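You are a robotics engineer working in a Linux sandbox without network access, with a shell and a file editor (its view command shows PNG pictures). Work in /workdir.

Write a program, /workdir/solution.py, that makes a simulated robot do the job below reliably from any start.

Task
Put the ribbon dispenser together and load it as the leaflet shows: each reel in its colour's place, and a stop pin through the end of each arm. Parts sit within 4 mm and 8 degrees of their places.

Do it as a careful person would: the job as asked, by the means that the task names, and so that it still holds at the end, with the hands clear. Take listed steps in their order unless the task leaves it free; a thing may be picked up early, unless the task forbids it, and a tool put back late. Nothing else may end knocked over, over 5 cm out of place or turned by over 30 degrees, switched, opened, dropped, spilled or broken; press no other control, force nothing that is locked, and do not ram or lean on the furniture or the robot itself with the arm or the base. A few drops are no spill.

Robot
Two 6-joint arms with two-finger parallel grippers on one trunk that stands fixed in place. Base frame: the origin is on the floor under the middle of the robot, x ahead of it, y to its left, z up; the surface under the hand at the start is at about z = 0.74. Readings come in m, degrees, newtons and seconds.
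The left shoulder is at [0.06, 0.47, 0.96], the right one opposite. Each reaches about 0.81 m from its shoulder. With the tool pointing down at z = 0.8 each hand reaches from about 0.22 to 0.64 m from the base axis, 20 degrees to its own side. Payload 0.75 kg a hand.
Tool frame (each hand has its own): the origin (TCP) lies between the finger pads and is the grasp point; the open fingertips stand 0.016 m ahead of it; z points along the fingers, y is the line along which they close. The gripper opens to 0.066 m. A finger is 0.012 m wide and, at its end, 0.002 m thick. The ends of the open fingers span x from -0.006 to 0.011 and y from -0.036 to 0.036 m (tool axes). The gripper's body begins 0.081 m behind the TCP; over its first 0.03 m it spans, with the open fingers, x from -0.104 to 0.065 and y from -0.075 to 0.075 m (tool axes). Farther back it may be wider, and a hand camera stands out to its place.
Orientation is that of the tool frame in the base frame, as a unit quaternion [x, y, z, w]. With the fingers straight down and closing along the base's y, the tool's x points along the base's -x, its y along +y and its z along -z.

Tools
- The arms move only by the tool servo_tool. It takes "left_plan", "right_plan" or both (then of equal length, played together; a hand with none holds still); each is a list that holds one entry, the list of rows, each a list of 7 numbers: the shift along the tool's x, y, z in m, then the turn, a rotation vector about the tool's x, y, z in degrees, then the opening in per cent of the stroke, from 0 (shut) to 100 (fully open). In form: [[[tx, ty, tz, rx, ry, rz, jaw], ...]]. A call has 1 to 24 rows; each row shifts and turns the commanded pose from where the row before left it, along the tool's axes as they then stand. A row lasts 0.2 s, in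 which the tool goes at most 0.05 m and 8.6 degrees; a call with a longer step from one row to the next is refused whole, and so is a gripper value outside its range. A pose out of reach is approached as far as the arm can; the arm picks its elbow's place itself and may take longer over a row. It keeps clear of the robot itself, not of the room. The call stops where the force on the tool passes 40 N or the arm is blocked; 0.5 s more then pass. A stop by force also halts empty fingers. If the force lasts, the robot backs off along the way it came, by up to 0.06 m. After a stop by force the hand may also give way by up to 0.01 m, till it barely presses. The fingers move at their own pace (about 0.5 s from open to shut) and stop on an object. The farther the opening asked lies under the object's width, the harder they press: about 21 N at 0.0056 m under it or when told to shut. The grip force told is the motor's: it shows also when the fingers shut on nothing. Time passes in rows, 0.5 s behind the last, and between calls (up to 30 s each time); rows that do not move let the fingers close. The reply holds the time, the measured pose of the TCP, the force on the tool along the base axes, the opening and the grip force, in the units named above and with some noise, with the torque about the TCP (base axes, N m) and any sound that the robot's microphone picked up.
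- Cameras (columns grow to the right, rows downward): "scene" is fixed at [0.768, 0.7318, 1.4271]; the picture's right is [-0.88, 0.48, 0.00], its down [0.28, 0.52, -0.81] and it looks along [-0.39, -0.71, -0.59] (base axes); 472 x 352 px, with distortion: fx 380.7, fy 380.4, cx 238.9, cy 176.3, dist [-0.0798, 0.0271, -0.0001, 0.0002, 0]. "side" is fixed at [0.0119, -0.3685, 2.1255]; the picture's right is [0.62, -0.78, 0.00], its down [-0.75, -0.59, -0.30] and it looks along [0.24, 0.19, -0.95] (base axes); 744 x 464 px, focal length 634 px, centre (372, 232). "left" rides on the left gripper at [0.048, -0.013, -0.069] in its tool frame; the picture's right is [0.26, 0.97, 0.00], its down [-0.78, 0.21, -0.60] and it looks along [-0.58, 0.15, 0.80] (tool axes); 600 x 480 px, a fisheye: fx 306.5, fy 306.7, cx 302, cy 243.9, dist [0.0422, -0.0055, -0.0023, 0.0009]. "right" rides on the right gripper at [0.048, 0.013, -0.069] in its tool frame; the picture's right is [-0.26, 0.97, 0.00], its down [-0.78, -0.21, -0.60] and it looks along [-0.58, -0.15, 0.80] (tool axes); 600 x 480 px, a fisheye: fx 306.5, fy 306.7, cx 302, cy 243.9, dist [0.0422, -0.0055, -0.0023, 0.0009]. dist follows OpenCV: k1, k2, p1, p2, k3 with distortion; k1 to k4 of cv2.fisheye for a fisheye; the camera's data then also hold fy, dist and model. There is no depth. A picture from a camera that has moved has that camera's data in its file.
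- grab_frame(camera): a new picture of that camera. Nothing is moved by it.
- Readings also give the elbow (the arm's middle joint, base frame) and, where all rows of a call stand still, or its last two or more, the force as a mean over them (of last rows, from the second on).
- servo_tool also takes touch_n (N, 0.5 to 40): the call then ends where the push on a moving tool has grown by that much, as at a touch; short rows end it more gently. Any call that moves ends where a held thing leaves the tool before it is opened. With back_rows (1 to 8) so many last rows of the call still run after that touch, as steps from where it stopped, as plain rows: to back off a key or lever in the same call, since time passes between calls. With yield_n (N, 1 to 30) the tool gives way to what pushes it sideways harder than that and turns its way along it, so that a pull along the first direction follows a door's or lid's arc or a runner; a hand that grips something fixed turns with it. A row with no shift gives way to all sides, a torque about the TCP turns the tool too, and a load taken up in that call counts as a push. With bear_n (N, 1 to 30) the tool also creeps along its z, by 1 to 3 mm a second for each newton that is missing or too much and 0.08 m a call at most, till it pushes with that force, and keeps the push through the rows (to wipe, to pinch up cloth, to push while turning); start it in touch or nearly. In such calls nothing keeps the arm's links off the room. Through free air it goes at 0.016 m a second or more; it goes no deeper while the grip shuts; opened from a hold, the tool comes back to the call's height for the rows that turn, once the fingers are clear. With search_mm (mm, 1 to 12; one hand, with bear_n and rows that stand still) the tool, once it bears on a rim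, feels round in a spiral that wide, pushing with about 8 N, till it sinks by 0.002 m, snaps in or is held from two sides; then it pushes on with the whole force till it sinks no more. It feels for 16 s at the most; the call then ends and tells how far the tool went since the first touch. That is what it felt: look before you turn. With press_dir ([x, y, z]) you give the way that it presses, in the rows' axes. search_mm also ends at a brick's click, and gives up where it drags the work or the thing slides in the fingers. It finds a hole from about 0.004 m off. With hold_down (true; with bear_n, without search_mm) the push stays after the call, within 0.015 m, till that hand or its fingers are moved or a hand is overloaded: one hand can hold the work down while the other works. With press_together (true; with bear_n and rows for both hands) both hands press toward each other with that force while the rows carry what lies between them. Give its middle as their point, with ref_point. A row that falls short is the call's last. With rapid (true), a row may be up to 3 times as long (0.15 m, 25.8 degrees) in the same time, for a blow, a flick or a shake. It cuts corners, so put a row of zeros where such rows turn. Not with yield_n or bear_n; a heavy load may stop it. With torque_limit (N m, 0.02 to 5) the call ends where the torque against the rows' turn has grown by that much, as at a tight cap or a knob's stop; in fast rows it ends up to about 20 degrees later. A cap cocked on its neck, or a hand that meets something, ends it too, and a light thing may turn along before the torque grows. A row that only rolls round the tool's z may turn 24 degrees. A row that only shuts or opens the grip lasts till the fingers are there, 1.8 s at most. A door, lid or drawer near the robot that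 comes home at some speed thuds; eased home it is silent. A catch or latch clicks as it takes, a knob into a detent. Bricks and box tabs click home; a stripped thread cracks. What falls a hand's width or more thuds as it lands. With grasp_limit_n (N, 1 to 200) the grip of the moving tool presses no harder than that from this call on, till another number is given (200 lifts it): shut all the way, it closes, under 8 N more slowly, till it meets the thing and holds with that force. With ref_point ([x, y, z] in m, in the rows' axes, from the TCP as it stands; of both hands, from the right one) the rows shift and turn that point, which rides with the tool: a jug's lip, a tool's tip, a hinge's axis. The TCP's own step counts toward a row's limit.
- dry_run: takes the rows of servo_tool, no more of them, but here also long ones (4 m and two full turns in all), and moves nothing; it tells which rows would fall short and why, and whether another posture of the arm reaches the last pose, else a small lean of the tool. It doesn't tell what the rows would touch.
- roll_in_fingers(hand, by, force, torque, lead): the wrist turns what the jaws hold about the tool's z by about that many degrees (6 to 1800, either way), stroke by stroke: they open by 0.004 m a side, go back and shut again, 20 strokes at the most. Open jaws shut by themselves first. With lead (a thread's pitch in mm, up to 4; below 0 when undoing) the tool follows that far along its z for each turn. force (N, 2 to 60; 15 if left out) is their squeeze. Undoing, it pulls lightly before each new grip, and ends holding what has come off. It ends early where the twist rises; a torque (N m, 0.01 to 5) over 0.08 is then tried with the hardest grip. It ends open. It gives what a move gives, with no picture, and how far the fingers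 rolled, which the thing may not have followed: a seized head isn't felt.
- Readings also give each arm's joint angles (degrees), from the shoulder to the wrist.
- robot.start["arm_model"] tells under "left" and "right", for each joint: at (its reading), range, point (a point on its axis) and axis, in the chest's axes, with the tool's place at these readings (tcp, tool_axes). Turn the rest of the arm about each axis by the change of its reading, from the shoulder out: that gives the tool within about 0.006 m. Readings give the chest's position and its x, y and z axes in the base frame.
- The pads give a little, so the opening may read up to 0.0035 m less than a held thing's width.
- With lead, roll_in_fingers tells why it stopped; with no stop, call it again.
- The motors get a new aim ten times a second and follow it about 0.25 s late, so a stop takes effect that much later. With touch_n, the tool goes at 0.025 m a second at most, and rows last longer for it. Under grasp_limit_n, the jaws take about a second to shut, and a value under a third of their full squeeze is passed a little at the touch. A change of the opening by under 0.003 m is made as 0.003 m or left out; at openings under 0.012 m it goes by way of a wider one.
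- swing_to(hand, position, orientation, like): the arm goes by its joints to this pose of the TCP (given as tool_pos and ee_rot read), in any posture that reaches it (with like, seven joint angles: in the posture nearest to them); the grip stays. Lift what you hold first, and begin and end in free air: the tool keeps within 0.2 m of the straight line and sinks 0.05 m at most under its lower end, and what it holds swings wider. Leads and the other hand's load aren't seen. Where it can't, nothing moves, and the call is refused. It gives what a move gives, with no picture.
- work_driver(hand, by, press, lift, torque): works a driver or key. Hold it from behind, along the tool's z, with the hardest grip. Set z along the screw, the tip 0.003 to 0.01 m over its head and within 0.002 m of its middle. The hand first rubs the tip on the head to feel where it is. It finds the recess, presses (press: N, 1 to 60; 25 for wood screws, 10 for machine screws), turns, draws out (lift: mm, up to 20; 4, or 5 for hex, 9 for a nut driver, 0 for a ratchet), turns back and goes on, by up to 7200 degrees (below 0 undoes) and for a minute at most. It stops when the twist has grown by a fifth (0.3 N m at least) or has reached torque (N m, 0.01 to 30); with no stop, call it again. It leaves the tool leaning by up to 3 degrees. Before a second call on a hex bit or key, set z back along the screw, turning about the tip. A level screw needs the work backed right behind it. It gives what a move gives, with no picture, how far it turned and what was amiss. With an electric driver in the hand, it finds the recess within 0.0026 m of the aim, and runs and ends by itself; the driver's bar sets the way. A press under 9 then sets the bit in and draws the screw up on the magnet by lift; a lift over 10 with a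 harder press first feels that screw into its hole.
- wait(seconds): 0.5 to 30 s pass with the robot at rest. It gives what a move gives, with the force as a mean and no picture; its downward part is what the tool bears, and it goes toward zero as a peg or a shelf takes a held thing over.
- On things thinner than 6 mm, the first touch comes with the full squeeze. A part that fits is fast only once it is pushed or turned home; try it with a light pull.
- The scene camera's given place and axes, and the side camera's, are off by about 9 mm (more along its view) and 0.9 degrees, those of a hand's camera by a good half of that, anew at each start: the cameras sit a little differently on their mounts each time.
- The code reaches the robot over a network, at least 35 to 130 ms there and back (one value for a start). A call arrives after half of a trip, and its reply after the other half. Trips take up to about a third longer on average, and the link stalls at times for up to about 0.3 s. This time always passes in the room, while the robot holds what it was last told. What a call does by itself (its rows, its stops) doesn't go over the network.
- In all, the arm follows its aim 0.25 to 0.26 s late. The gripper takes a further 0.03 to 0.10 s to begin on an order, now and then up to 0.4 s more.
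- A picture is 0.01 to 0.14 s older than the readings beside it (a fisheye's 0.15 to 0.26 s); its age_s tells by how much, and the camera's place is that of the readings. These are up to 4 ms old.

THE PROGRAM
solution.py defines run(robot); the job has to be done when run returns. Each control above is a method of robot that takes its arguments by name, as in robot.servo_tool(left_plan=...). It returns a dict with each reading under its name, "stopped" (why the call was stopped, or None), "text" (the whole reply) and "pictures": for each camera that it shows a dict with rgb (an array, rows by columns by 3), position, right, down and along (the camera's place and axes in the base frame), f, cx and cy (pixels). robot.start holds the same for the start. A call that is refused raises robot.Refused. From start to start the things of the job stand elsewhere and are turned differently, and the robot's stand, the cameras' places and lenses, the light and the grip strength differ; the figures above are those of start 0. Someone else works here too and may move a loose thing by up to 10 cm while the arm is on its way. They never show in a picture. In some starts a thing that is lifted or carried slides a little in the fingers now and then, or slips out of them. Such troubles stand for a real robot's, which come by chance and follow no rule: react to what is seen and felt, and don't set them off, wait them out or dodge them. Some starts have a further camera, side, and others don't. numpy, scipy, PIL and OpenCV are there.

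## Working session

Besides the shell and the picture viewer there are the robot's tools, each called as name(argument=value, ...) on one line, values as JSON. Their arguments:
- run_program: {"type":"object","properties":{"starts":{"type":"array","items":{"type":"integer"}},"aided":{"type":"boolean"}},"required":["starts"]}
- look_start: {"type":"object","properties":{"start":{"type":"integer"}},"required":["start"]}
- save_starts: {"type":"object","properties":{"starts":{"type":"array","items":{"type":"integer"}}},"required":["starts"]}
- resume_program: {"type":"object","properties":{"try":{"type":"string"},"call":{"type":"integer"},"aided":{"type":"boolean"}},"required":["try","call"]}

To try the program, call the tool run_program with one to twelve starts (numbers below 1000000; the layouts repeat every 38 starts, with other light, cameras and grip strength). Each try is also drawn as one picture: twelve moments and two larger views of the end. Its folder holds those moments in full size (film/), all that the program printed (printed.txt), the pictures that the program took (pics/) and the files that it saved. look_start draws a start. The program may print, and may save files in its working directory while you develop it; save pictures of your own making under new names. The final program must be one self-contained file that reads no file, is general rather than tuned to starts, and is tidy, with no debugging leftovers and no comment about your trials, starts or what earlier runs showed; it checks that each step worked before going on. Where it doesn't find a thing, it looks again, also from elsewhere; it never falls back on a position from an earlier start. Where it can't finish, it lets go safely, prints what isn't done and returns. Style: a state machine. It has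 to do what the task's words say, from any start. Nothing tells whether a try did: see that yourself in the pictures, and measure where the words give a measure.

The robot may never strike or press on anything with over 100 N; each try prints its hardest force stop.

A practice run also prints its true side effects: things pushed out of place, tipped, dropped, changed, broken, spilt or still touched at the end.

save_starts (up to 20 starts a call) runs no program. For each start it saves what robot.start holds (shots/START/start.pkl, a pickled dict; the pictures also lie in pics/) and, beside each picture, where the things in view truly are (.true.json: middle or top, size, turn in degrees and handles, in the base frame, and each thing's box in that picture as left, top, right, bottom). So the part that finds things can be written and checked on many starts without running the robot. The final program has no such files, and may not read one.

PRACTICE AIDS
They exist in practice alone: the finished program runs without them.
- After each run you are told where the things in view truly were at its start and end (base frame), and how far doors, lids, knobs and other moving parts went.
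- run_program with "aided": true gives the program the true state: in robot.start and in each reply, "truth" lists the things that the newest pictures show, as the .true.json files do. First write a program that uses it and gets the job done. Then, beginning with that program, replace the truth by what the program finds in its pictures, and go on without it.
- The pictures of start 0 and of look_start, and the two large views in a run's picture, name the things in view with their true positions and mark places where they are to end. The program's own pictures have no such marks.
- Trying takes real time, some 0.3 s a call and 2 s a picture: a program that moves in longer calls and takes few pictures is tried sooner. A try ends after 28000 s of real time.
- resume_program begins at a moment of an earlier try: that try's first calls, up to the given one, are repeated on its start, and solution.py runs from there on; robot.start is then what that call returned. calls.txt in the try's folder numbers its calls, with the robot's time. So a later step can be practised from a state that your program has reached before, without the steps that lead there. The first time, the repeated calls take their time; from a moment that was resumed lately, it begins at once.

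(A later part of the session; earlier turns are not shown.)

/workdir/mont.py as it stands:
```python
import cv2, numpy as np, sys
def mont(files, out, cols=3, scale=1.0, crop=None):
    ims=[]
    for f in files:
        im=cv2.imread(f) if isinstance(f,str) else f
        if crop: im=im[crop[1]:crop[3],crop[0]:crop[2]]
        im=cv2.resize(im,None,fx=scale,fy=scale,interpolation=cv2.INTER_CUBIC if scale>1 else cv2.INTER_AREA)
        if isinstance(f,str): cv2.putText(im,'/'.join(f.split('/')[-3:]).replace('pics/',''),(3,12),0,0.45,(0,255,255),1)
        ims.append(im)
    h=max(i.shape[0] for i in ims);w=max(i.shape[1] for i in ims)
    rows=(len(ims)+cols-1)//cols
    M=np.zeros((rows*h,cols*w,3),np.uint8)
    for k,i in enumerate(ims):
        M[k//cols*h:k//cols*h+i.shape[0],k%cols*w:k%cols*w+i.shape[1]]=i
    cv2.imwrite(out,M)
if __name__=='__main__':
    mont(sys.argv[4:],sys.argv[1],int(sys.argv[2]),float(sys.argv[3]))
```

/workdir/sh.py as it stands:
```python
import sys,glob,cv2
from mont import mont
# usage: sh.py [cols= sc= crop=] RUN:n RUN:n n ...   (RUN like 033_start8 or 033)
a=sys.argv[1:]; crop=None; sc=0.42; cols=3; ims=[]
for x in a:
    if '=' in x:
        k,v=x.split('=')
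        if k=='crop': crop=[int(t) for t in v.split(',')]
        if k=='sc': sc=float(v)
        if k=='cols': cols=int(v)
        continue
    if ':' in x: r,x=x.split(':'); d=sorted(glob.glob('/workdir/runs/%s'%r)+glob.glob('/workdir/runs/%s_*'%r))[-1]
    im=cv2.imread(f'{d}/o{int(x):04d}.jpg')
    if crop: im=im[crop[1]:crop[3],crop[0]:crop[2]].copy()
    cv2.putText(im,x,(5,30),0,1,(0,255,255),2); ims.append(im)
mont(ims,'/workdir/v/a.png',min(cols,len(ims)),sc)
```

```bash
cd /workdir && sed -n 332,540p src/g_job.py
```

```text
        for place in [start] + sorted(grid, key=lambda place: norm(place - start)):
            hand = min(SIDE, key=lambda hand: (world.load(hand) is not None, -SIDE[hand] * place[1]))
            if world.load(OTHER[hand]) is None:
                self.park(OTHER[hand])
            height = max(0.79, world.pose(part)[2, 3] + 0.03 if part and part.parent else 0)
            side = unit(Z + 0.3 * unit((SHOULDER[hand] - [*place, 0]) * [1, 1, 0]))
            T = self.vantage(hand, [[*place, height]], side, 0.26 if name in ('upright', 'foot') else 0.2)
            if T is None:
                continue
            self.arms[hand].opening = STROKE
            self.arms[hand].travel(T)
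            views[hand].append(self.rig.view(hand))
            if part is not None and self.scene.refit(views[hand][-1], part):
                part.lost = False
            elif name in RIBBONS or name in PINS:
                self.scene.find_astray(views[hand][-1], name)
            self.scene.scan(views[hand][-1])
            self.scene.review(views[hand])
            if self.scene.known(name):
                return 'decide'
        self.visits[self.step, 'search'] += 4
        raise Trouble(f'the {name} is nowhere to be seen')

    def inspect(self):
        """Sees that all pins are still home; they keep the reels in their places."""
        for side, hand in HAND_FOR.items():
            self.park(OTHER[hand])
            for k, (name, _, end, _) in enumerate(STEPS):
                if name in PINS and end == side:
                    self.step = k
                    self.placed.remove(name)
                    self.watch_socket(hand, 0.16)
                    self.look(hand, 'upright', name)
                    if not self.pin_home():
                        return 'decide'
                    self.placed.add(name)
        return 'finish'

    # ------------------------------------------------------------ the foot

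    def lay_out(self):
        """Fences the leaflet off, and picks a site for the foot between the boards, where both hands reach."""
        left, right = (self.where(hand + ' board') for hand in SIDE)
        self.world.fences = [solid(box([apply(right, [0.19, 0, 0])[0], -0.6, TABLE], [0.95, 0.05, 1.07]))]
        x = (apply(left, [-0.15, -0.12, 0])[0] + apply(right, [-0.15, 0.12, 0])[0]) / 2 + 0.075
        low, high = (apply(T, [x - T[0, 3], s * 0.12, 0])[1] + s * 0.143 for T, s in ((right, 1), (left, -1)))
        self.site = standing(x, np.clip(0.25 * (0.35 - x), low, high), FOOT_TOP, -np.pi / 2)

    def place_foot(self):
        """Slides and turns the foot, with the fingertips in its slot, till the slot points at the robot."""
        foot, start = self.part('foot'), self.where('foot')
        goal = FOOT.nearest(self.site, start)
        far = norm((goal - start)[:2, 3]) > 0.015
        if not far and abs(wrap(yaw_of(goal) - yaw_of(start))) < rad(8):
            return 'take_upright'
        options = []
        for hand in SIDE:
            for lean, roll in itertools.product(rad([-10, 0, 10]), (0, np.pi)):
                hold = leaning([0, 0, -0.011], lean, 0, roll) @ shift([-0.0035, 0, -0.016])
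                options.append((1 - abs(lean), hand, 0.040, hold, goal))
            away = bearing(start[:3, 3] - SHOULDER[hand]) - yaw_of(start)
            for lean, roll in itertools.product(rad([15, 22, 30, 38]), rad([0, 90, -90]) if far else ()):
                hold = leaning([0, 0, -0.008], lean, away, roll) @ shift([-0.004, 0, -0.016])
                options.append((-lean / 2, hand, 0.0, hold, standing(*goal[:3, 3], yaw_of(start))))

        def merit(bonus, hand, _, hold, end):
            return bonus + self.ease(hand, *(raised(T @ hold, 0.03) for T in [start] + slide(start, end)))

        _, hand, opening, hold, end = choose(options, merit, 'the foot is out of reach')
        arm = self.arms[hand]
        self.park(OTHER[hand])
        arm.opening = 0.04
        arm.travel(raised(start @ hold, 0.04))
        arm.mark_exit(Z)
        self.look(hand, 'foot')
        arm.opening, start = opening, self.where('foot')
        arm.glide(raised(start @ hold, 0.018))
        arm.settle(raised(start @ hold, 0.018), mm=[1.5, 1.5, 3], degrees=3)
        arm.glide(start @ hold, step=0.004, free=False)
        self.stir()
        if arm.miss(start @ hold, np.eye(4))[2] > 0.006:
            raise Trouble('the fingers missed the slot')
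        beyond = end @ turn(Z * np.clip(wrap(yaw_of(end) - yaw_of(start)), -rad(4), rad(4)))
        arm.follow([arm.reach(T @ hold) for T in slide(start, beyond)], free=False)
        reached = arm.pose @ inverse(hold)
        self.world.put(foot, None, standing(*reached[:2, 3], FOOT_TOP, yaw_of(reached)),
                       standing_doubt(FOOT, 5, 3 if opening else 8))
        arm.leave()
        arm.opening = STROKE
        arm.travel(raised(arm.pose, 0.05))
        self.look(hand, 'foot')
        return 'place_foot'

    # ------------------------------------------------------------ the upright

    def seat(self):
        """Where the upright belongs: in the foot's slot, with its front toward the robot."""
        return FOOT.nearest(self.where('foot'), self.site)

    def seating(self, hold):
        """The poses that the left hand passes as it seats the upright in some hold."""
        seat = self.seat()
        return raised(seat @ hold, 0.06), seat @ hold, seat @ tenon_pose([0, 0, 0], *TENON_TILT) @ hold

    def seating_hold(self):
        holds = [(upright_hold(lean, roll),) for lean in rad([15, 25, 35]) for roll in (0, np.pi)]
        return choose(holds, lambda hold: self.ease('left', *self.seating(hold)), 'the slot is out of reach')[0]

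    def take_upright(self):
        """Grips the plate by its top, if possible so that it can be seated in the same hold.

        A hand that has to lean across the plate tips it its way as it closes."""
        arm, upright, point = self.arms['left'], self.part('upright'), UPRIGHT_GRIP
        start, room, options = self.where('upright'), Room(self.world, 'left', STROKE, ignore=[upright], alone=True), []
        for lean, roll in itertools.product(rad(np.arange(-20, 71, 5)), (0, np.pi)):
            hold = upright_hold(lean, roll)
            seating = self.ease('left', *self.seating(hold)) if lean < rad(46) else -np.inf
            for across in rad(np.arange(-30, 31, 5)):
                bonus = -np.interp(deg(lean), [-20, 15, 35, 70], [0.06, 0, 0.035, 0.3]) - 2 * abs(across) - 0.02 * roll
                options.append((bonus, seating, shift(point) @ turn(Y * across) @ shift(-point), hold))

        def merit(bonus, seating, tip, hold):
            grasp = start @ tip @ hold
            ease = self.ease('left', backed(grasp, 0.07), grasp, raised(grasp, 0.03))
            if ease == -np.inf or room.gap(arm.reach(grasp)) < 0.005:
                return -np.inf
            return bonus + max(min(ease, seating), ease - 1.2)

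        _, _, tip, hold = choose(options, merit, 'the upright is out of reach')
        log('hold', tp(tip)[4], tp(hold))
        self.park('right')
        arm.opening = STROKE
        arm.travel(backed(start @ tip @ hold, 0.07))
        arm.mark_exit(-arm.pose[:3, 2])
        self.look('left', 'upright')
        arm.glide(self.where('upright') @ tip @ hold)
        self.look('left', 'upright')
        arm.settle(self.where('upright') @ tip @ hold, mm=[3, 1, 3], degrees=2)
        stood = self.where('upright')
        self.close_on('left', upright, hold)
        arm.mark_exit(Z, 0.03)
        arm.leave()
        self.glance('left', 'upright')
        log('in hand', tp(hold @ upright.pose), arm.width)
        if self.hangs_loosely():
            arm.glide(raised(arm.pose, min((stood - self.where('upright'))[2, 3], 0)), step=0.004, free=False)
            self.let_go('left', stood)
            raise Trouble('the upright has slid in the fingers')
        return 'seat_upright'

    def hangs_loosely(self):
        """Whether the upright has slid so far that the fingers hold it only by its top."""
        return inverse(self.part('upright').pose)[2, 3] > UPRIGHT_GRIP[2] + 0.016

    def seat_upright(self):
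        """Dips a corner of the tenon into the slot, slides it against two walls, straightens it and pushes it home.

        The plate pivots in the fingers at the least push on that corner, so the hand bears down only at the end.
        The corner's dip, in mm, while it is straightened is made deeper if it comes out and shallower if it jams."""
        arm, foot, upright = self.arms['left'], self.part('foot'), self.part('upright')

        def at(*place):
            return self.seat() @ tenon_pose(*place) @ inverse(upright.pose)

        def bear(T, force):
            arm.bear(T, self.seat()[:3, :3] @ force, apply(upright.pose, TENON_CORNER))
            self.stir()

        def measure():
            """Where the tenon's corner is from that of the slot's mouth, in mm, and its forward tilt in degrees."""
            if upright in self.glance('right', 'foot', 'upright'):
                raise Trouble('the tenon does not show')
            T = inverse(self.seat()) @ self.world.pose(upright)
            log('==', ((apply(T, TENON_CORNER) - TENON_CORNER * [1, 1, 0]) / MM).round(1), tp(T)[3:].round(1), tp(self.seat())[[0, 1, 5]])
            return *(apply(T, TENON_CORNER) - SLOT_CORNER) / MM, deg(np.arcsin(T[2, 1]))

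        if any(self.world.joints_for('left', T) is None for T in self.seating(inverse(upright.pose))):
            return 'put_down'
        self.world.reframe(foot, inverse(foot.pose) @ self.seat())
        arm.travel(at([0, 0, 45]))
        unseen = self.glance('left', 'upright')
        arm.glide(at([0, 0, 18]))
        over_slot = apply(self.seat(), box([0.0095, -0.03, 0.001], [0.0096, 0.03, 0.015]))
        self.watch('right', over_slot, unit([-0.7, -0.7, 0.5]))
        if unseen:
            self.look('right', 'foot', 'upright')
        if self.hangs_loosely():
            return 'put_down'
        arm.mark_exit(Z)
        arm.glide(at([4, 7, 9], *TENON_TILT))
        self.look('right', 'foot', 'upright')
        arm.glide(at([4, 7, 3], *TENON_TILT), step=0.003)
        corner = upright.pose @ shift(TENON_CORNER)
        arm.settle(at([4, 7, 3], *TENON_TILT), mm=[1.2, 2, 1.2], degrees=[1, 1, 0.7], point=corner)
        bear(at([4, 7, -2.2], *TENON_TILT), [0, 0, -1])
        bear(at([0, 7, -2.8], *TENON_TILT), [-1.5, 0, -1])
        if measure()[2] > -1.2:
            raise Trouble('the tenon missed its slot')
        bear(at([0, 7, -4], 0, TENON_TILT[1]), [-1, 0, -1])
        height = -4.5
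        for _ in range(3):
            bear(at([0, 0, min(height, -4.5)], 0, TENON_TILT[1]), [0, -1, 0])
            _, gap, height, _ = measure()
            if gap < 1.3 - 0.2 * height:
                break
        for _ in range(3):
            bear(at([0, -2, -self.dip], 0, -0.5), [0, -1, 0])
            _, _, height, tilt = measure()
            if tilt < 2:
```

```bash
cd /workdir && cat src/f_motion.py
```

```text
# ---------------------------------------------------------------- keeping clear

class Trouble(Exception):
    """A step can't be done or didn't work."""


class Refusal(Trouble):
    """The robot refused a call and did not move."""


class Room:
    """What one arm, with what it holds, has to keep clear of as things stand now."""

    def __init__(self, world, hand, width=None, ignore=(), alone=False):
        self.world, self.hand = world, hand
        held = [part for part in world.parts if part.parent is world.tool[hand]]
        self.balls = np.vstack([hand_balls(world.chain[hand].width if width is None else width)]
                               + [carry(part.pose, part.shape.balls) for part in held])
        solids = [np.array([[0, 0, 1, -TABLE]]), TRUNK] + world.fences
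        for part in world.parts:
            if part not in held and part not in ignore:
                T = world.pose(part)
                solids += [np.c_[planes[:, :3] @ T[:3, :3].T, planes[:, 3] - planes[:, :3] @ T[:3, :3].T @ T[:3, 3]]
                           for planes in part.shape.solids]
        self.planes = np.vstack(solids).astype(np.float32)
        self.starts = np.cumsum([0] + [len(planes) for planes in solids[:-1]])
        far = world.chain[OTHER[hand]]
        self.far = self.body(far.hand, far.joints, hand_balls(far.width)) + [0, 0, 10 * alone, 0]

    def body(self, hand, joints, balls):
        return np.vstack([carry(self.world.tool_at(hand, joints), balls), arm_balls(hand, joints)])

    def gap(self, joints, apart=0.025):
        """The least distance from things at these joint angles; from the other arm, what is over apart."""
        balls = self.body(self.hand, joints, self.balls)
        heights = np.c_[balls[:, :3], np.ones(len(balls))].astype(np.float32) @ self.planes.T
        things = (np.maximum.reduceat(heights, self.starts, axis=1).min(1) - balls[:, 3]).min()
        arm = (cdist(balls[:, :3], self.far[:, :3]) - balls[:, 3:] - self.far[:, 3]).min()
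        return min(things, arm - apart)

    def free(self, a, b, margin):
        """Whether the straight way of the joints is clear; near its ends it may be as tight as they are."""
        length = np.abs(b - a) @ LEVERS
        ends = self.gap(a) - 0.002, self.gap(b) - 0.002
        for s in np.linspace(0, 1, int(length / 0.02) + 2)[1:-1]:
            wanted = min(margin, ends[0] + 0.1 * s * length, ends[1] + 0.1 * (1 - s) * length)
            if self.gap(a + s * (b - a)) < wanted:
                return False
        return True

    def route(self, start, goal):
        """Joint angles to pass on the way to a goal, the goal included, with as wide a margin as can be had."""
        world, hand, random = self.world, self.hand, self.world.random
        ends = [world.tool_at(hand, q) for q in (start, goal)]
        for margin, attempts in ((0.025, 40), (0.011, 80), (0.004, 200)):
            if self.free(start, goal, margin):
                return [goal]
            for attempt in range(attempts):
                rise = min(0.03 + 0.02 * attempt, random.uniform(0.02, 0.25))
                scatter = min(0.003 * attempt, 0.08)
                vias = [shift(rise * (Z - random.uniform(0, 0.8) * T[:3, 2]) + scatter * random.standard_normal(3)) @ T
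                        @ turn(3 * scatter * random.standard_normal(3)) for T in ends]
                vias = [q for q in (world.joints_for(hand, T) for T in vias) if q is not None and self.gap(q) > margin]
                for way in [[q] for q in vias] + [vias] * (len(vias) == 2):
                    if all(self.free(a, b, margin) for a, b in zip([start] + way, way + [goal])):
                        return way + [goal]
        raise Trouble(f'there is no clear way for the {hand} arm')


# ---------------------------------------------------------------- driving the arms

LEVERS = np.array([0.6, 0.6, 0.45, 0.2, 0.22, 0.1])
STIFFNESS = np.array([43, 265, 227, 78, 37, 10.4])
RUN_UP = 0.012
SCATTER = rad([0.06, 0.08, 0.1, 0.1, 0.09, 0.12])


def wrist_radius(q):
    return UPPER_ARM[0] * np.cos(q[1]) + UPPER_ARM[2] * np.sin(q[1]) + FOREARM * np.sin(q[1] + q[2])


def sag(q):
    """How far the command of each joint lies from where the arm's weight lets it rest."""
    return rad([0.0, -2.52 * wrist_radius(q), -0.18 - 0.9 * wrist_radius(q), 0.0, 0.0, 0.0])


def play(hand, q):
    """How far the command of each joint has to lead it before its friction lets it move."""
    return rad([0.28 - 0.045 * SIDE[hand], 1.6 * wrist_radius(q), 0.48, 0.13, 0.12, 0.3])


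class Arm:
    """One arm. Its joints stick: each trails its command by its play, to either side of a slowly changing lag."""

    def __init__(self, rig, hand):
        self.rig, self.world, self.hand = rig, rig.world, hand
        self.tool, self.chain = self.world.tool[hand], self.world.chain[hand]
        self.opening, self.lag, self.way_out, self.course = STROKE, np.zeros(6), None, None
        self.relax()

    @property
    def pose(self):
        return self.world.pose(self.tool)

    @property
    def width(self):
        return self.chain.width

    def at_rest(self):
        """The command at which the joints stay where they are without straining."""
        return self.chain.joints + sag(self.chain.joints) + self.lag

    def reach(self, T):
        joints = self.world.joints_for(self.hand, T, 0.0)
        if joints is None:
            raise Trouble(f'out of reach for the {self.hand} arm')
        return joints

    def relax(self):
        """Takes in that the robot has given up its command and rests where it is."""
        self.command, self.command_known, self.strain = self.at_rest(), False, np.zeros(6)
        self.aim = forward(self.hand, self.command)

    def row(self, T):
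        """The row that takes the commanded pose to T, in the round numbers that the robot works with."""
        step = twist_of(inverse(self.aim) @ T)
        way, spin = step[:3].round(4), deg(step[3:]).round(1)
        self.aim = self.aim @ nudge(np.r_[way, rad(spin)])
        return [*way.tolist(), *spin.tolist(), round(100 * self.opening / STROKE, 1)]

    def steps(self, start, goal):
        """Joint angles from start (left out) to goal, each within a row's reach of the one before."""
        for n in itertools.count(int(np.abs(goal - start).sum() / rad(12)) + 1):
            path = np.linspace(start, goal, n + 1)
            poses = [forward(self.hand, q) for q in path]
            moves = np.array([twist_of(inverse(A) @ B) for A, B in zip(poses, poses[1:])])
            if norm(moves[:, :3], axis=1).max() < 0.035 and norm(moves[:, 3:], axis=1).max() < rad(7):
                return list(path[1:])

    def send(self, commands, **options):
        """Commands joint angles, as rows of tool steps. Gives whether all rows ran."""
        path = [self.command]
        for goal in commands:
            path += self.steps(path[-1], goal)
        for first in range(1, len(path), 24):
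            aim, rows = self.aim, [self.row(forward(self.hand, q)) for q in path[first:first + 24]]
            try:
                reply = self.rig.call('servo_tool', **{self.hand + '_plan': [rows]}, **options)
            except Refusal:
                self.aim = aim
                raise
            self.command, stopped = path[first + len(rows) - 1], reply['stopped'] or 'short' in reply['text']
            if stopped:
                self.relax()
            self.rig.check_loads()
            if stopped:
                return False
        return True

    def follow(self, path, free=True, **options):
        """Leads the joints through some angles, making up for their play. In free air the lag is learnt."""
        start = last = self.chain.joints.copy()
        lead, way, commands = self.command - self.strain - start, np.zeros(6), []
        self.strain = np.zeros(6)
        for joints in path:
            moving = np.abs(joints - last) > rad(0.02)
            way = np.where(moving, np.sign(joints - last), way)
            lead = np.where(moving, sag(joints) + self.lag + way * play(self.hand, joints), lead)
            commands.append(joints + lead)
            last = np.where(moving, joints, last)
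        done = self.send(commands, **options)
        if done and free and self.command_known:
            self.lag += 0.4 * (way != 0) * (self.command - self.at_rest() - way * play(self.hand, last))
        return done

    def glide(self, T, step=0.01, **options):
        """Moves the tool along a straight line."""
        return self.follow([self.reach(P) for P in line(self.pose, T, step)], **options)

    def bear(self, goal, force, point, **options):
        """Leads the tool to a pose in touch with something, on which a point of it then exerts a force."""
        poses = line(self.pose, goal, 0.002, rad(1))
        poses += poses[-1:] * (5 - len(poses))
        last, way, commands = self.chain.joints, np.zeros(6), []
        for k, T in enumerate(poses):
            joints, push = self.reach(T), force @ T[:3, :3]
            strain = np.r_[push, np.cross(point, push)] @ jacobian(self.hand, joints) / STIFFNESS
            way = np.clip(way + (joints - last) / rad(0.1), -1, 1)
            share = min(1.0, (k + 1) / (0.6 * len(poses)))
            lead = sag(joints) + self.lag + way * play(self.hand, joints)
            commands.append(joints + lead + share * strain + (1 - share) * self.strain)
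            last = joints
        self.strain = strain
        return self.send(commands, **options)

    def anchor(self):
        """Makes the command known again by giving it as a pose in the base frame."""
        T, s, q = forward(self.hand, self.command), SIDE[self.hand], deg(self.command).tolist()
        position, quaternion = T[:3, 3].round(4).tolist(), Rotation.from_matrix(T[:3, :3]).as_quat().round(3).tolist()
        try:
            reply = self.rig.call('swing_to', hand=self.hand, position=position, orientation=quaternion,
                                  like=[-s * q[0], q[1], 0.0, q[2], -s * q[3], q[4], -s * q[5]])
        except Refusal:
            return
        self.aim = shift(position) @ turn(Rotation.from_quat(quaternion).as_rotvec())
        self.command_known = not reply['stopped']

    def mark_exit(self, way, further=0.0):
        """Notes the way out of the close quarters that lie ahead; it ends abreast of the tool, or further out."""
        self.way_out = way, self.pose[:3, 3] @ way + further

    def leave(self):
        """Takes the way out of close quarters, if the hand is in any."""
        if self.way_out is not None:
            (way, end), self.way_out = self.way_out, None
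            poses = line(self.pose, shift(way * max(end - self.pose[:3, 3] @ way, 0)) @ self.pose, 0.006)
            path = [self.world.joints_for(self.hand, T, -rad(4)) for T in poses]
            self.follow([joints for joints in path if joints is not None], free=False)

    def travel(self, T):
        """Takes the tool through free air to a pose, round whatever stands in the way."""
        self.leave()
        goal = self.reach(T)
        for _ in range(3):
            room = Room(self.world, self.hand)
            if room.gap(goal) < -0.002:
                raise Trouble(f'there is no room for the {self.hand} hand')
            if not self.command_known and room.gap(self.chain.joints) > 0.015:
                self.anchor()
            way = room.route(self.chain.joints, goal)
            before = ([self.chain.joints] + way)[-2]
            rest = np.abs(goal - before) @ LEVERS
            ease = [goal + (before - goal) * left / rest for left in (0.03, 0.015, 0.005) if left < rest]
            if self.follow(way[:-1] + ease + [goal]):
                if not self.command_known and room.gap(self.chain.joints) > 0.015:
                    self.anchor()
                return
        raise Trouble(f'the {self.hand} arm was stopped on its way')

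    def miss(self, T, point):
        """The twist that takes a frame fixed in the tool to where it is when the tool is at T."""
        return twist_of(inverse(self.pose @ point) @ T @ point)

    def trim(self, T, point, tolerance, free=True):
        """One small step toward T, by those joints whose own scatter does the least harm to the point."""
        J = adjoint(inverse(point)) @ jacobian(self.hand, self.chain.joints) / tolerance[:, None]
        wanted, best = self.miss(T, point) / tolerance, (np.inf, None)
        for used in itertools.product((False, True), repeat=6):
            part = J * used
            step = np.linalg.solve(part.T @ part + np.eye(6) / rad(8) ** 2, part.T @ wanted)
            cost = norm(part @ step - wanted) ** 2 + norm(part * SCATTER) ** 2
            best = min(best, (cost, step), key=lambda pair: pair[0])
        return self.follow([self.chain.joints + best[1] * k for k in (0.6, 1.0)], free)

    def settle(self, T, mm=1.0, degrees=1.5, point=np.eye(4), tries=6):
        """Trims until a frame fixed in the tool is within the tolerances, given along and about its own axes, or
        until something holds it off."""
        tolerance = np.sqrt(np.diag(spread(np.array(mm), np.array(degrees))))
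        for _ in range(tries):
            before = self.miss(T, point)
            if np.abs(before / tolerance).max() < 1:
                return
            self.trim(T, point, tolerance)
            after = self.miss(T, point)[:3]
            if norm(after) > 0.009:
                raise Trouble(f'the {self.hand} hand is blocked')
            if norm(after) > 0.0045 and norm(after - before[:3]) < 0.0015:
                return

    def run(self, start, end):
        """Drives along the course between two distances from its goal, with all play taken up in its direction."""
        goal, way = self.course
        sense = np.sign(self.reach(goal) - self.reach(shift(-RUN_UP * way) @ goal))
        commands = []
        for share in np.sin(np.linspace(0, np.pi / 2, int(4 + (end - start) / 0.005))):
            distance = start + share * (end - start)
            joints, behind = self.reach(shift(distance * way) @ goal), rad(0.5) * min(distance / RUN_UP, 0)
            commands.append(joints + sag(joints) + self.lag + sense * (play(self.hand, joints) + behind))
        if start < 0:
            commands = 2 * [commands[0] - 2 * sense * play(self.hand, commands[0])] + commands
        self.strain = np.zeros(6)
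        self.send(commands)

    def line_up(self, target, way, point, mm, look):
        """Again and again brings a point of the tool to a target, which each look corrects, to within a distance
        across a way, and yields how far short of it the point is. The target depends on the number of yields so far.

        The arm takes the same run-up each time, so that its error repeats and can be aimed off."""
        aim, hits, misses = -0.002 * way, 0, 0
        for landing in range(40):
            T = target(hits)
            self.course = shift(aim) @ T, way
            self.run(-RUN_UP, 0)
            aim = aim + max(1 / (landing + 1), 0.3) * np.clip(apply(T - self.pose, point), -0.005, 0.005)
            look()
            miss = apply(target(hits) - self.pose, point)
            log('    lined', (miss * 1000).round(2), (aim * 1000).round(2))
            if norm(np.cross(miss, way)) < mm * MM * (1 + 0.2 * misses) and abs(miss @ way) < 0.003:
                hits, misses = hits + 1, -1
                yield miss @ way
            misses += 1
            if misses > 12 or hits > 9:
                return

    def grip(self, opening, force=200):
        self.opening = float(np.clip(opening, 0, STROKE))
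        self.send([self.command], grasp_limit_n=force)


class Rig:
    """The robot's controls, with every reply passed on to the estimate."""

    def __init__(self, robot, world):
        self.robot, self.world = robot, world
        self.take(robot.start)
        self.arms = {hand: Arm(self, hand) for hand in SIDE}

    def take(self, reply):
        self.reply = reply
        for hand in SIDE:
            self.world.track(hand, read_joints(reply, hand), reply[hand + '_gripper_width'])

    def call(self, tool, **arguments):
        try:
            self.take(getattr(self.robot, tool)(**arguments))
        except self.robot.Refused as refusal:
            raise Refusal(f'the robot refused a call: {refusal}')
        return self.reply

    def slipped(self):
        """The parts that should be in a hand whose fingers have shut."""
        loads = [(self.world.load(hand), arm.width) for hand, arm in self.arms.items()]
        return [part for part, width in loads if part is not None and width < 0.4 * part.shape.girth]

    def check_loads(self):
        for part in self.slipped():
            raise Trouble(f'the {part.name} has slipped out of the fingers')

    def view(self, hand):
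        """A picture from a hand's camera, taken when the arms are at rest."""
        self.call('wait', seconds=0.5)
        self.check_loads()
        picture = self.robot.grab_frame(camera=hand)['pictures'][hand]
        chain = self.world.chain[hand]
        view = View(picture, hand, chain.joints, chain.width)
        self.world.begin(view)
        return view
```

```bash
cd /workdir && sed -n 234,262p runs/067_start2017/calls.txt | cut -c1-400; python3 sh.py cols=3 067_start2017:240 067_start2017:250 067_start2017:255 067_start2017:266 067_start2017:271 067_start2017:289
```

```text
234 377.9 s grab_frame
235 379.2 s wait
236 380.2 s wait
237 385.8 s servo_tool
238 389.0 s servo_tool
239 390.1 s wait
240 390.1 s grab_frame
241 391.7 s servo_tool
242 393.2 s servo_tool
243 394.2 s servo_tool
244 396.2 s servo_tool
245 397.2 s wait
246 398.3 s wait
247 404.4 s servo_tool
248 407.4 s servo_tool
249 408.5 s wait
250 408.5 s grab_frame
251 413.2 s wait
252 419.1 s servo_tool
253 420.7 s servo_tool
254 421.7 s wait
255 421.8 s grab_frame
256 423.3 s servo_tool
257 424.9 s servo_tool
258 425.9 s servo_tool
259 426.8 s servo_tool
260 428.1 s servo_tool
261 429.1 s wait
262 435.2 s servo_tool
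```

View /workdir/v/a.png

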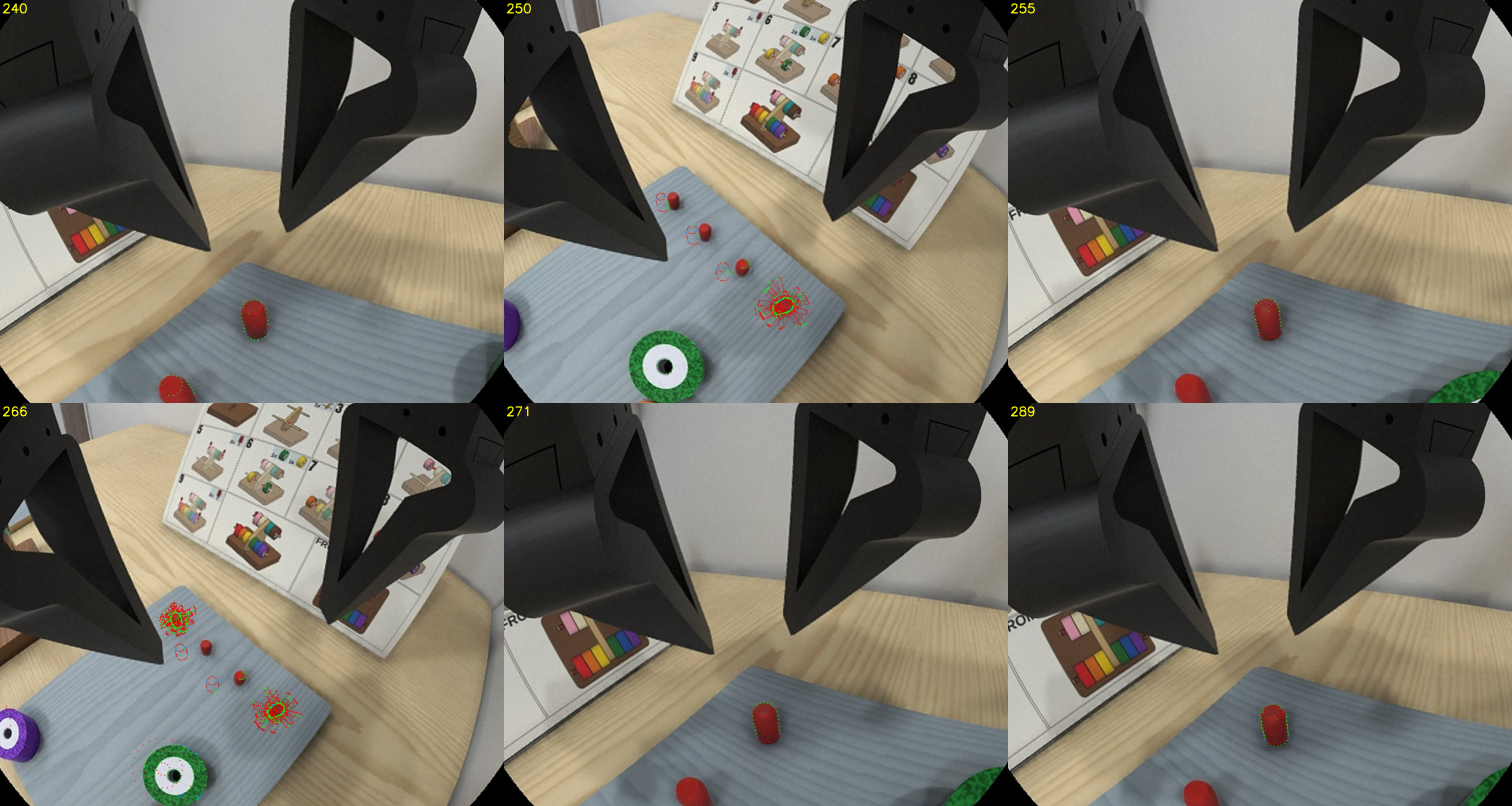

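```bash
cd /workdir && cat src/e_finding.py
```

```text
# ---------------------------------------------------------------- finding things

# Each ribbon's red, green and blue as shares of those of the white hub beside it.
RIBBONS = {'red': (0.97, 0.15, 0.19), 'orange': (1.02, 0.51, 0.06), 'yellow': (1.07, 0.92, 0.14),
           'green': (0.17, 0.50, 0.21), 'blue': (0.19, 0.41, 0.79), 'purple': (0.52, 0.27, 0.76),
           'pink': (1.09, 0.71, 0.84), 'cream': (1.03, 0.99, 0.82), 'teal': (0.13, 0.62, 0.61),
           'brown': (0.45, 0.28, 0.14)}
# What points down, in the upright's own frame, while it stands and when it has fallen onto the end of a rod.
RESTS = [(0, 0, -1), (0.68, 0.32, -0.67), (-0.68, 0.32, -0.67), (0.52, 0, -0.85), (-0.52, 0, -0.85)]
PINS = ['first pin', 'second pin', 'third pin', 'fourth pin']


class Chart:
    """A view redrawn as the map of a level plane: rows run along x, columns along y."""
    ORIGIN, SIZE = np.array([0.14, -0.66]), np.array([0.72, 1.32])

    def __init__(self, world, view, level, step):
        self.step, camera = step, world.pose(world.camera[view.hand])
        x, y = np.meshgrid(*(start + np.arange(0, size, step) for start, size in zip(self.ORIGIN, self.SIZE)),
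                           indexing='ij')
        self.sights = apply(inverse(camera), np.dstack([x, y, np.full_like(x, level)])).astype(np.float32)
        pixels = view.project(self.sights)
        self.rgb = view.sample(view.rgb, pixels).astype(np.float32) + 1
        coarse = self.sights[::3, ::3]
        hidden = world.screens(view.hand, parts=False).hide(coarse.reshape(-1, 3)).reshape(coarse.shape[:2])
        self.seen = view.inside(pixels) & ~hidden.repeat(3, 0).repeat(3, 1)[:x.shape[0], :x.shape[1]]
        self.seen &= np.hypot(x - camera[0, 3], y - camera[1, 3]) < 1.4 * (camera[2, 3] - level)

    def mean(self, image, inner, outer):
        """The mean of an image over a ring about each place."""
        n = int(outer / self.step)
        r = np.hypot(*np.mgrid[-n:n + 1, -n:n + 1]) * self.step
        mask = ((r >= inner) & (r <= outer)).astype(np.float32)
        return cv2.filter2D(image.astype(np.float32), -1, mask / mask.sum())

    def peaks(self, score, least, apart):
        """The cells where a score is over least and the highest within a distance, best first."""
        top = (score > least) & (score == ndimage.maximum_filter(score, int(2 * apart / self.step) + 1))
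        return [tuple(cell) for cell in np.argwhere(top)[np.argsort(-score[top])]]


def spot_reels(world, view):
    """Lines of sight to white hubs with a dark bore."""
    chart = Chart(world, view, BOARD_TOP + REEL_WIDTH, 0.002)
    white = chart.rgb.min(2)
    hub, square, bright, seen = (chart.mean(image, 0.007, 0.011)
                                 for image in (white, white ** 2, chart.rgb.max(2), chart.seen))
    score = 1 - (chart.mean(white, 0, 0.003) + 2 * np.sqrt(np.abs(square - hub ** 2)) + bright - hub) / hub
    return [chart.sights[cell] for cell in chart.peaks(score * (seen > 0.99), 0.05, 0.02)[:14]]


def spot_pins(world, view):
    """Lines of sight to small red spots."""
    chart = Chart(world, view, BOARD_TOP + PIN_HEAD / 2, 0.002)
    red = (chart.rgb[..., 0] > 2 * chart.rgb[..., 1:].max(2)) & (chart.rgb[..., 0] > 40)
    score = chart.mean(red, 0, 0.008) - 3 * chart.mean(red, 0.018, 0.03)
    seen = chart.mean(chart.seen, 0, 0.03) > 0.8
    return [chart.sights[cell] for cell in chart.peaks(score * seen, 0.25, 0.02)[:10]]


def spot_ribbon(world, view, colour):
    """Lines of sight to patches of a ribbon's colour that are about as large as a reel."""
    chart = Chart(world, view, BOARD_TOP + REEL_RADIUS, 0.003)
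    like = chart.seen / (1 + (np.arccos(np.clip(unit(chart.rgb) @ unit(colour), 0, 1)) / rad(8)) ** 2)
    score = chart.mean(like, 0, 0.028) - chart.mean(like, 0.036, 0.048) / (chart.mean(chart.seen, 0.036, 0.048) + 0.01)
    return [chart.sights[cell] for cell in chart.peaks(score, 0.08, 0.04)]


def brownness(shades):
    red, green, blue = shades
    return np.where((red - green > 0.24) & (red - green < 0.6) & (red - blue > 0.5), 1, -0.6)


def blueness(shades):
    red, _, blue = shades
    return np.clip((blue - red + 0.06) / 0.12, -1, 1)


def spot_slabs(world, views, whites, shape, level, vote):
    """The poses in which a slab's outline best parts the votes of several views for its colour from those against."""
    votes, count = 0.0, 0.01
    for view in views:
        world.begin(view)
        chart = Chart(world, view, level, 0.005)
        shades = np.log(chart.rgb / whites.get(view.hand, 255)).transpose(2, 0, 1)
        seen = chart.seen & (shades.max(0) > -1.5)
        votes, count = votes + seen * vote(shades), count + seen
    grid = np.dstack([*np.mgrid[-45:46, -45:46] * chart.step, np.zeros((91, 91))])
    yaws, scores = rad(np.arange(-90, 90, 2)), []
    for yaw in yaws:
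        beyond = (np.abs(apply(turn(-Z * yaw), grid)[..., :2]) - shape.half).max(2)
        inside, around = beyond < 0, (beyond >= 0) & (beyond < 0.025)
        stencil = (0.65 * inside / inside.sum() - 0.35 * around / around.sum()).astype(np.float32)
        scores.append(cv2.filter2D((votes / count).astype(np.float32), -1, stencil, borderType=cv2.BORDER_CONSTANT))
    scores = np.array(scores)
    return [standing(*(chart.ORIGIN + chart.step * np.array([i, j])), level, yaws[scores[:, i, j].argmax()])
            for i, j in chart.peaks(scores.max(0), 0.3, 0.15)]


def spot_upright(world, views, white, down, levels):
    """Likely poses of the upright with a given side down, from its edges in several views at once.

    levels gives, for places on the table, the heights that it may rest at there."""
    rest = UPRIGHT.resting(inverse(frame(0.045 * Z, -np.array(down), Y)))
    flank = ROD_RADIUS * unit(np.cross(down, X))
    lines = [straight([-0.9 * end, y, z] + s * flank, [0.9 * end, y, z] + s * flank, 6, Z, Z)
             for y, z, _, end in RODS.values() for s in (1, -1)]
    for x in (-PLATE_HALF, PLATE_HALF):
        lines += [straight([x, -0.058, 0.0645], [x, 0.032, 0.1075], 5, Z, Z),
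                  straight([x, 0.072, 0.02], [x, 0.072, 0.09], 3, Z, Z),
                  straight([x, -0.072, 0.01], [x, -0.072, 0.04], 2, Z, Z)]
    samples = np.float32(apply(rest, np.vstack(lines)[:, :3]))
    ways, sheets = np.float32(np.vstack(lines)[:, 3:6] @ rest[:3, :3].T), []
    for view in views:
        red, green, blue = np.log((cv2.blur(view.rgb, (3, 3)) + 1.0) / white).transpose(2, 0, 1)
        wood = ((red - blue > 0.2) & (red - green < 0.3) & (red > -1.3)).astype(np.uint8)
        shown = cv2.erode((red > -1.3).astype(np.uint8), np.ones((9, 9))) * view.inside(np.indices(view.size).T)
        back = inverse(world.tool_at(view.hand, view.joints) @ world.camera[view.hand].pose).astype(np.float32)
        sheets.append((view, back, shown, shown * cv2.dilate(wood, np.ones((5, 5)))))

    def merit(places, blur):
        turns = Rotation.from_euler('xyz', places[:, 3:]).as_matrix().astype(np.float32).transpose(0, 2, 1)
        points, tangents, total, count = samples @ turns + np.float32(places[:, None, :3]), ways @ turns, 0.0, 30.0
        for view, back, shown, gate in sheets:
            direction, v, u = view.cells(apply(back, points), tangents @ back[:3, :3].T)
            total += (view.ridge_maps(UPRIGHT, blur)[direction, v, u] * gate[v, u]).sum(1)
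            count += shown[v, u].sum(1)
        return total / count

    places = np.array([[*place, 0, 0, yaw] for place in levels for yaw in rad(np.arange(0, 360, 10))])
    scatter = np.repeat([MM, rad(0.8)], 3) * ([1, 1, 0, 0, 0, 1] if down[0] == 0 else 1)
    for blur, step, kept in ((5, 4, 1500), (3, 2, 300), (2, 1, 60), (1, 0, 60)):
        merits = np.concatenate([merit(batch, blur) for batch in np.array_split(places, len(places) // 4000 + 1)])
        best = places[np.argsort(-merits)[:kept]]
        places = np.repeat(best, 25, 0) + step * scatter * world.random.standard_normal((25 * kept, 6))
    distinct = []
    for place in best:
        if all(norm((place - other) * [1, 1, 0, 0, 0, 0.1]) > 0.02 for other in distinct):
            distinct.append(place)
    return [shift(place[:3]) @ turn(Rotation.from_euler('xyz', place[3:]).as_rotvec()) @ rest for place in distinct[:3]]


def reel_shades(view, T, screens):
    """The colours of the ribbon and the hub of a reel at T, or None if too little of its face shows."""
    face, shades = -np.sign(T[:3, 2] @ T[:3, 3]) * REEL_WIDTH / 2 * Z, []
    for radius in (0.022, 0.011):
        points = apply(T, face + radius * spokes(Z, 24))
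        pixels = view.project(points)
        pixels = pixels[view.inside(pixels) & ~screens.hide(points)]
        if len(pixels) < 14:
            return None
        shades.append(np.median(view.sample(view.rgb, pixels[None])[0], axis=0) + 1)
    return shades


def ribbon_name(ribbon, hub):
    """The name of a ribbon's colour, which glare may have bleached, or None if it is in doubt."""
    bleach = np.linspace(0.4, 1.1, 15)[:, None]
    misses = {name: norm(np.minimum(shares ** bleach, 256 / hub) - ribbon / hub, axis=1).min()
              for name, shares in RIBBONS.items()}
    name, rival = sorted(misses, key=misses.get)[:2]
    return name if misses[name] < min(0.16, 0.65 * misses[rival]) else None


class Scene:
    """The parts of the job: finds them in views and follows them from view to view."""

    def __init__(self, world):
        self.world, self.named, self.white, self.outcome = world, {}, {}, {}

    def known(self, name):
        return name in self.named and not self.named[name].lost

    def slab_under(self, point):
        """The foot or the board that lies at a place, or None."""
        return next((part for part in self.world.parts if isinstance(part.shape, Slab) and not part.lost
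                     and (np.abs(apply(inverse(self.world.pose(part)), point)[:2]) < part.shape.half).all()), None)

    def ground(self, point):
        slab = self.slab_under(point)
        return TABLE if slab is None else self.world.pose(slab)[2, 3]

    def meet(self, view, sight, level):
        """Where a line of sight meets a level."""
        camera = self.world.pose(self.world.camera[view.hand])
        way = camera[:3, :3] @ sight
        return camera[:3, 3] + way * (level - camera[2, 3]) / way[2]

    def candidate(self, view, shape, pose, doubt, prior=None):
        """The fit to a view of a part that may be at about this pose; without a prior, it is flat on the ground."""
        prior = standing_doubt(shape, 30, 15) if prior is None else prior
        part = self.world.add(None, None, pose, prior, shape)
        fit = self.world.fit(view, part, doubt=doubt)
        fit.origin = shape, pose, prior
        self.world.discard(part)
        return fit

    def enrol(self, view, name, fit):
        """Takes a candidate for the known part of its name or, if that can't be there, as its new place."""
        world, part, (shape, pose, prior) = self.world, self.named.get(name), fit.origin
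        if part is None:
            part = self.named[name] = world.add(name, None, pose, prior, shape)
        elif not part.lost and (part.parent is not None or world.accept(world.fit(view, part, guess=fit.pose))):
            self.outcome[part] = True
            return
        world.put(part, None, pose if shape.round else shape.nearest(pose, part.pose), prior)
        self.outcome[part] = world.accept(world.fit(view, part, guess=fit.pose), 0.4)
        part.lost = not self.outcome[part]

    def explained(self, point, shape, distance):
        """Whether a part of this shape that was just seen lies near a point."""
        return any(norm(self.world.pose(part)[:2, 3] - point[:2]) < distance
                   for part in self.world.parts if part.shape is shape and self.outcome.get(part))

    def vacant(self, point):
        """Whether a point is clear of the known reels and pins, and of the leaflet with its pictures of them."""
        fenced = any((planes @ [*point, 1]).max() < 0 for planes in self.world.fences)
        return not fenced and all(norm(self.world.pose(part)[:3, 3] - point) > part.shape.radius + 0.005
                                  for part in self.world.parts if part.shape.round and not part.lost)

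    def name_reel(self, view, T):
        """The name of a reel at T in the camera's frame, if it has one, and the colour of its hub."""
        shades = reel_shades(view, T, self.world.screens(view.hand, parts=False))
        return (ribbon_name(*shades), shades[1]) if shades else (None, None)

    def mistaken(self, view, part):
        """Whether a reel that lies flat shows another colour than the one that it is known by."""
        if part.shape is not REEL or part.parent is not None or abs(part.pose[2, 2]) < 0.9:
            return False
        name, _ = self.name_reel(view, self.world.pose(part, self.world.camera[view.hand]))
        return name not in (None, part.name)

    def find_reels(self, view):
        """Fits a flat reel to each hub."""
        for sight in spot_reels(self.world, view):
            point = self.meet(view, sight, BOARD_TOP + REEL_WIDTH)
            ground = self.ground(point) if all(self.known(hand + ' board') for hand in SIDE) else BOARD_TOP
            pose = shift(self.meet(view, sight, ground + REEL_WIDTH) - REEL_WIDTH / 2 * Z)
            name, _ = self.name_reel(view, inverse(self.world.pose(self.world.camera[view.hand])) @ pose)
            if name is None or self.explained(point, REEL, 0.03):
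                continue
            fit = self.candidate(view, REEL, pose, spread([2, 2, 1], 0.3))
            if fit.support > 0.66 and fit.evidence >= 12:
                name, white = self.name_reel(view, fit.pose)
                if name is not None:
                    self.white[view.hand] = white
                    self.enrol(view, name, fit)

    def find_astray(self, view, name):
        """Looks for a reel or a pin where its colour shows: flat, leaning from an edge or lying on its side."""
        if name in PINS:
            shape, sights, middle = PIN, spot_pins(self.world, view), PIN_HEAD / 2
            stances = [(90, yaw) for yaw in range(0, 360, 20)]
            doubt, prior = spread([0.5, 1.7, 1.7], [6, 1, 0.1]), spread([0.5, 20, 20], [15, 1, 0.1])
        else:
            colour = self.white.get(view.hand, 1) * np.array(RIBBONS[name])
            shape, sights, middle = REEL, spot_ribbon(self.world, view, colour), 0.0
            tilts = (0, 1, 1), (22, 360, 45), (44, 360, 30), (67, 360, 24), (90, 180, 20)
            stances = [(tilt, yaw) for tilt, end, step in tilts for yaw in range(0, end, step)]
            doubt, prior = spread(4, [7, 7, 0.1]), spread(15, [15, 15, 0.1])
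        trials, sights = [], [s for s in sights if self.vacant(self.meet(view, s, BOARD_TOP + shape.girth / 2))]
        for sight in sights[:3]:
            grounds = {self.ground(self.meet(view, sight, level + shape.girth / 2)) for level in (TABLE, FOOT_TOP)}
            for ground, (tilt, yaw) in itertools.product(grounds, rad(stances)):
                point = self.meet(view, sight, ground + shape.girth / 2 * np.sin(tilt) + REEL_WIDTH / 2 * np.cos(tilt))
                pose = standing(*point, yaw) @ turn(Y * tilt) @ shift(-middle * Z)
                fit = self.candidate(view, shape, pose, doubt, prior if tilt else None)
                if fit.evidence >= 12 and fit.support > 0.72 and fit.surprise < 12:
                    trials.append((fit.support + 0.1 * (tilt == 0), fit))
        log('astray', name, len(sights), sorted((round(float(m), 2) for m, _ in trials), reverse=True)[:6])
        if trials:
            self.enrol(view, name, max(trials, key=lambda trial: trial[0])[1])

    def find_foot(self, views):
        """Fits the foot, either way round, to each view where its colour shows, and takes the best fit."""
        world, trials = self.world, []
        for pose in spot_slabs(world, views, self.white, FOOT, FOOT_TOP, brownness)[:2]:
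            for view, yaw in itertools.product(views, (0, np.pi / 2)):
                world.begin(view)
                doubt = spread([8, 8, 1], [0.3, 0.3, 3])
                trials.append((view, self.candidate(view, FOOT, pose @ turn(Z * yaw), doubt)))
        trials = [(view, fit) for view, fit in trials if fit.support > 0.75 and fit.evidence > 11]
        if trials:
            best, fit = max(trials, key=lambda trial: (trial[1].support - 0.6) * trial[1].evidence)
            world.begin(best)
            self.enrol(best, 'foot', fit)
            for view in views:
                if view is not best and self.known('foot'):
                    world.begin(view)
                    world.observe(view, self.named['foot'], 0.72)

    def find_boards(self, views):
        for pose in spot_slabs(self.world, views, self.white, BOARD, BOARD_TOP, blueness):
            name = 'left board' if pose[1, 3] > 0 else 'right board'
            if name not in self.named:
                self.named[name] = self.world.add(name, None, pose, spread(3, 1), BOARD)

    def find_pins(self, view):
        """Looks for the pins that are missing; they stand in the right board."""
        if all(map(self.known, PINS)) or not self.known('right board'):
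            return
        for sight in spot_pins(self.world, view):
            point = self.meet(view, sight, BOARD_TOP + PIN_HEAD / 2) - PIN_HEAD / 2 * Z
            names = [name for name in PINS if not self.known(name)]
            if names and self.vacant(point) and self.slab_under(point) is self.named['right board']:
                fit = self.candidate(view, PIN, shift(point), spread([2, 2, 1], 0.3))
                if fit.support > 0.45 and fit.evidence >= 10:
                    self.enrol(view, names[0], fit)

    def try_upright(self, views, pose, prior):
        """Adds an upright at a pose and fits it to some views. Gives it, and how much the views speak for it."""
        part, merit = self.world.add('upright', None, pose, prior, UPRIGHT), 0.0
        for view in views:
            self.world.begin(view)
            fit = self.world.fit(view, part)
            merit += (fit.support - 0.5 - 0.2 * (self.world.accept(fit) is False)) * fit.evidence
        return part, merit

    def find_upright(self, views):
        """Looks for the upright in several views of one camera: standing on its tenon, else fallen to either side."""
        world, white = self.world, self.white.get(views[0].hand)
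        cameras = [(world.tool_at(view.hand, view.joints) @ world.camera[view.hand].pose)[:2, 3] for view in views]
        grid = np.mgrid[0.25:0.8:0.012, -0.05:0.58:0.012].reshape(2, -1).T
        grid = grid[cdist(grid, cameras).min(1) < 0.32]
        grounds = np.array([self.ground([x, y, 0]) for x, y in grid])
        trials = []
        for down in RESTS if white is not None and len(grid) else ():
            stands = down[0] == 0
            levels = np.c_[grid, grounds]
            if stands:
                levels = np.vstack([levels, levels[grounds > TABLE] - SLOT_DEPTH * Z])
            for pose in spot_upright(world, views, white, down, levels):
                prior = standing_doubt(UPRIGHT, 3, 2) if stands else spread(3, 3)
                _, merit = copy.deepcopy(self).try_upright(views, pose, prior)
                trials.append((merit, pose, prior))
                log('upright?', down, tp(pose), round(merit, 1))
            if max(merit for merit, _, _ in trials) > 20:
                break
        merit, pose, prior = max(trials, key=lambda trial: trial[0], default=(0, None, None))
        if merit > 10:
            if 'upright' in self.named:
                world.discard(self.named['upright'])
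            self.named['upright'], _ = self.try_upright(views, pose, prior)

    def follow(self, view):
        """Fits the parts near the camera whose places are sure enough not to be mixed up, the foot first."""
        world, camera = self.world, self.world.camera[view.hand]
        distances = {part: norm(world.pose(part, camera)[:3, 3]) for part in world.parts}
        for part in sorted(distances, key=lambda part: (part.shape is not FOOT, distances[part])):
            if (not part.lost and part.shape is not BOARD and self.outcome.get(part) is None
                    and distances[part] < (0.3 if part.shape is PIN else 0.5)
                    and np.trace(world.doubt(part, camera)[:3, :3]) < 0.011 ** 2):
                self.outcome[part] = world.observe(view, part, 0.72)

    def lock_on(self, view, part):
        """Observes a part that may have slid on the table or in the fingers; the farther, the better it has to fit."""
        world, best = self.world, None
        for mm, degrees, cost in ((0.1, 0.1, 0), (1.5, 1.5, 0.1), (5, 5, 0.18), (13, 12, 0.24)):
            slip = sliding(part.pose, part.shape, mm, degrees)
            if part.parent is not None:
                into = adjoint(inverse(part.pose))
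                slip = into @ spread(mm * np.array([1, 0.15, 1]), degrees * np.array([0.25, 1, 0.25])) @ into.T
            world.loosen(part, slip)
            fit = world.fit(view, part)
            world.loosen(part, -slip)
            trust = (fit.support * fit.evidence + 0.55) / (fit.evidence + 1)
            merit = trust * (fit.surprise < 20) * (fit.evidence >= 6 or cost == 0) - cost
            if best is None or merit > best[0]:
                best = merit, fit, slip
            if best[0] > 0.8 - cost:
                break
        merit, fit, slip = best
        if part.parent is None and merit < 0.5:
            return False
        world.loosen(part, slip)
        return world.accept(fit, expected=part.parent is not None)

    def refit(self, view, part):
        """Fits a part that is needed now. Gives whether it was seen; the foot vouches for the upright in it."""
        world, parent = self.world, part.parent
        if parent not in world.parts:
            self.outcome[part] = self.lock_on(view, part) and not self.mistaken(view, part)
            return bool(self.outcome[part])
        vouched = parent.shape is FOOT and (self.outcome.get(parent) or self.refit(view, parent)) and not part.lost
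        self.outcome[part] = world.observe(view, part, 0.72 if part.lost else 0.55, parent.shape is UPRIGHT) or None
        return bool(vouched or self.outcome[part])

    def scan(self, view):
        """Follows what is known in a view, and looks for what is new or has been moved."""
        self.outcome = {}
        self.follow(view)
        self.find_reels(view)
        self.find_pins(view)

    def review(self, views):
        """Looks in several views at once for the large parts that are missing, then for pins."""
        if not self.known('foot'):
            self.find_foot(views)
        if not all(self.known(hand + ' board') for hand in SIDE):
            self.find_boards(views)
        own = [view for view in views if view.hand == views[0].hand]
        if not self.known('upright') and self.known('left board') and len(own) > 2:
            self.find_upright(own)
        for view in views:
            self.world.begin(view)
            self.find_pins(view)
```

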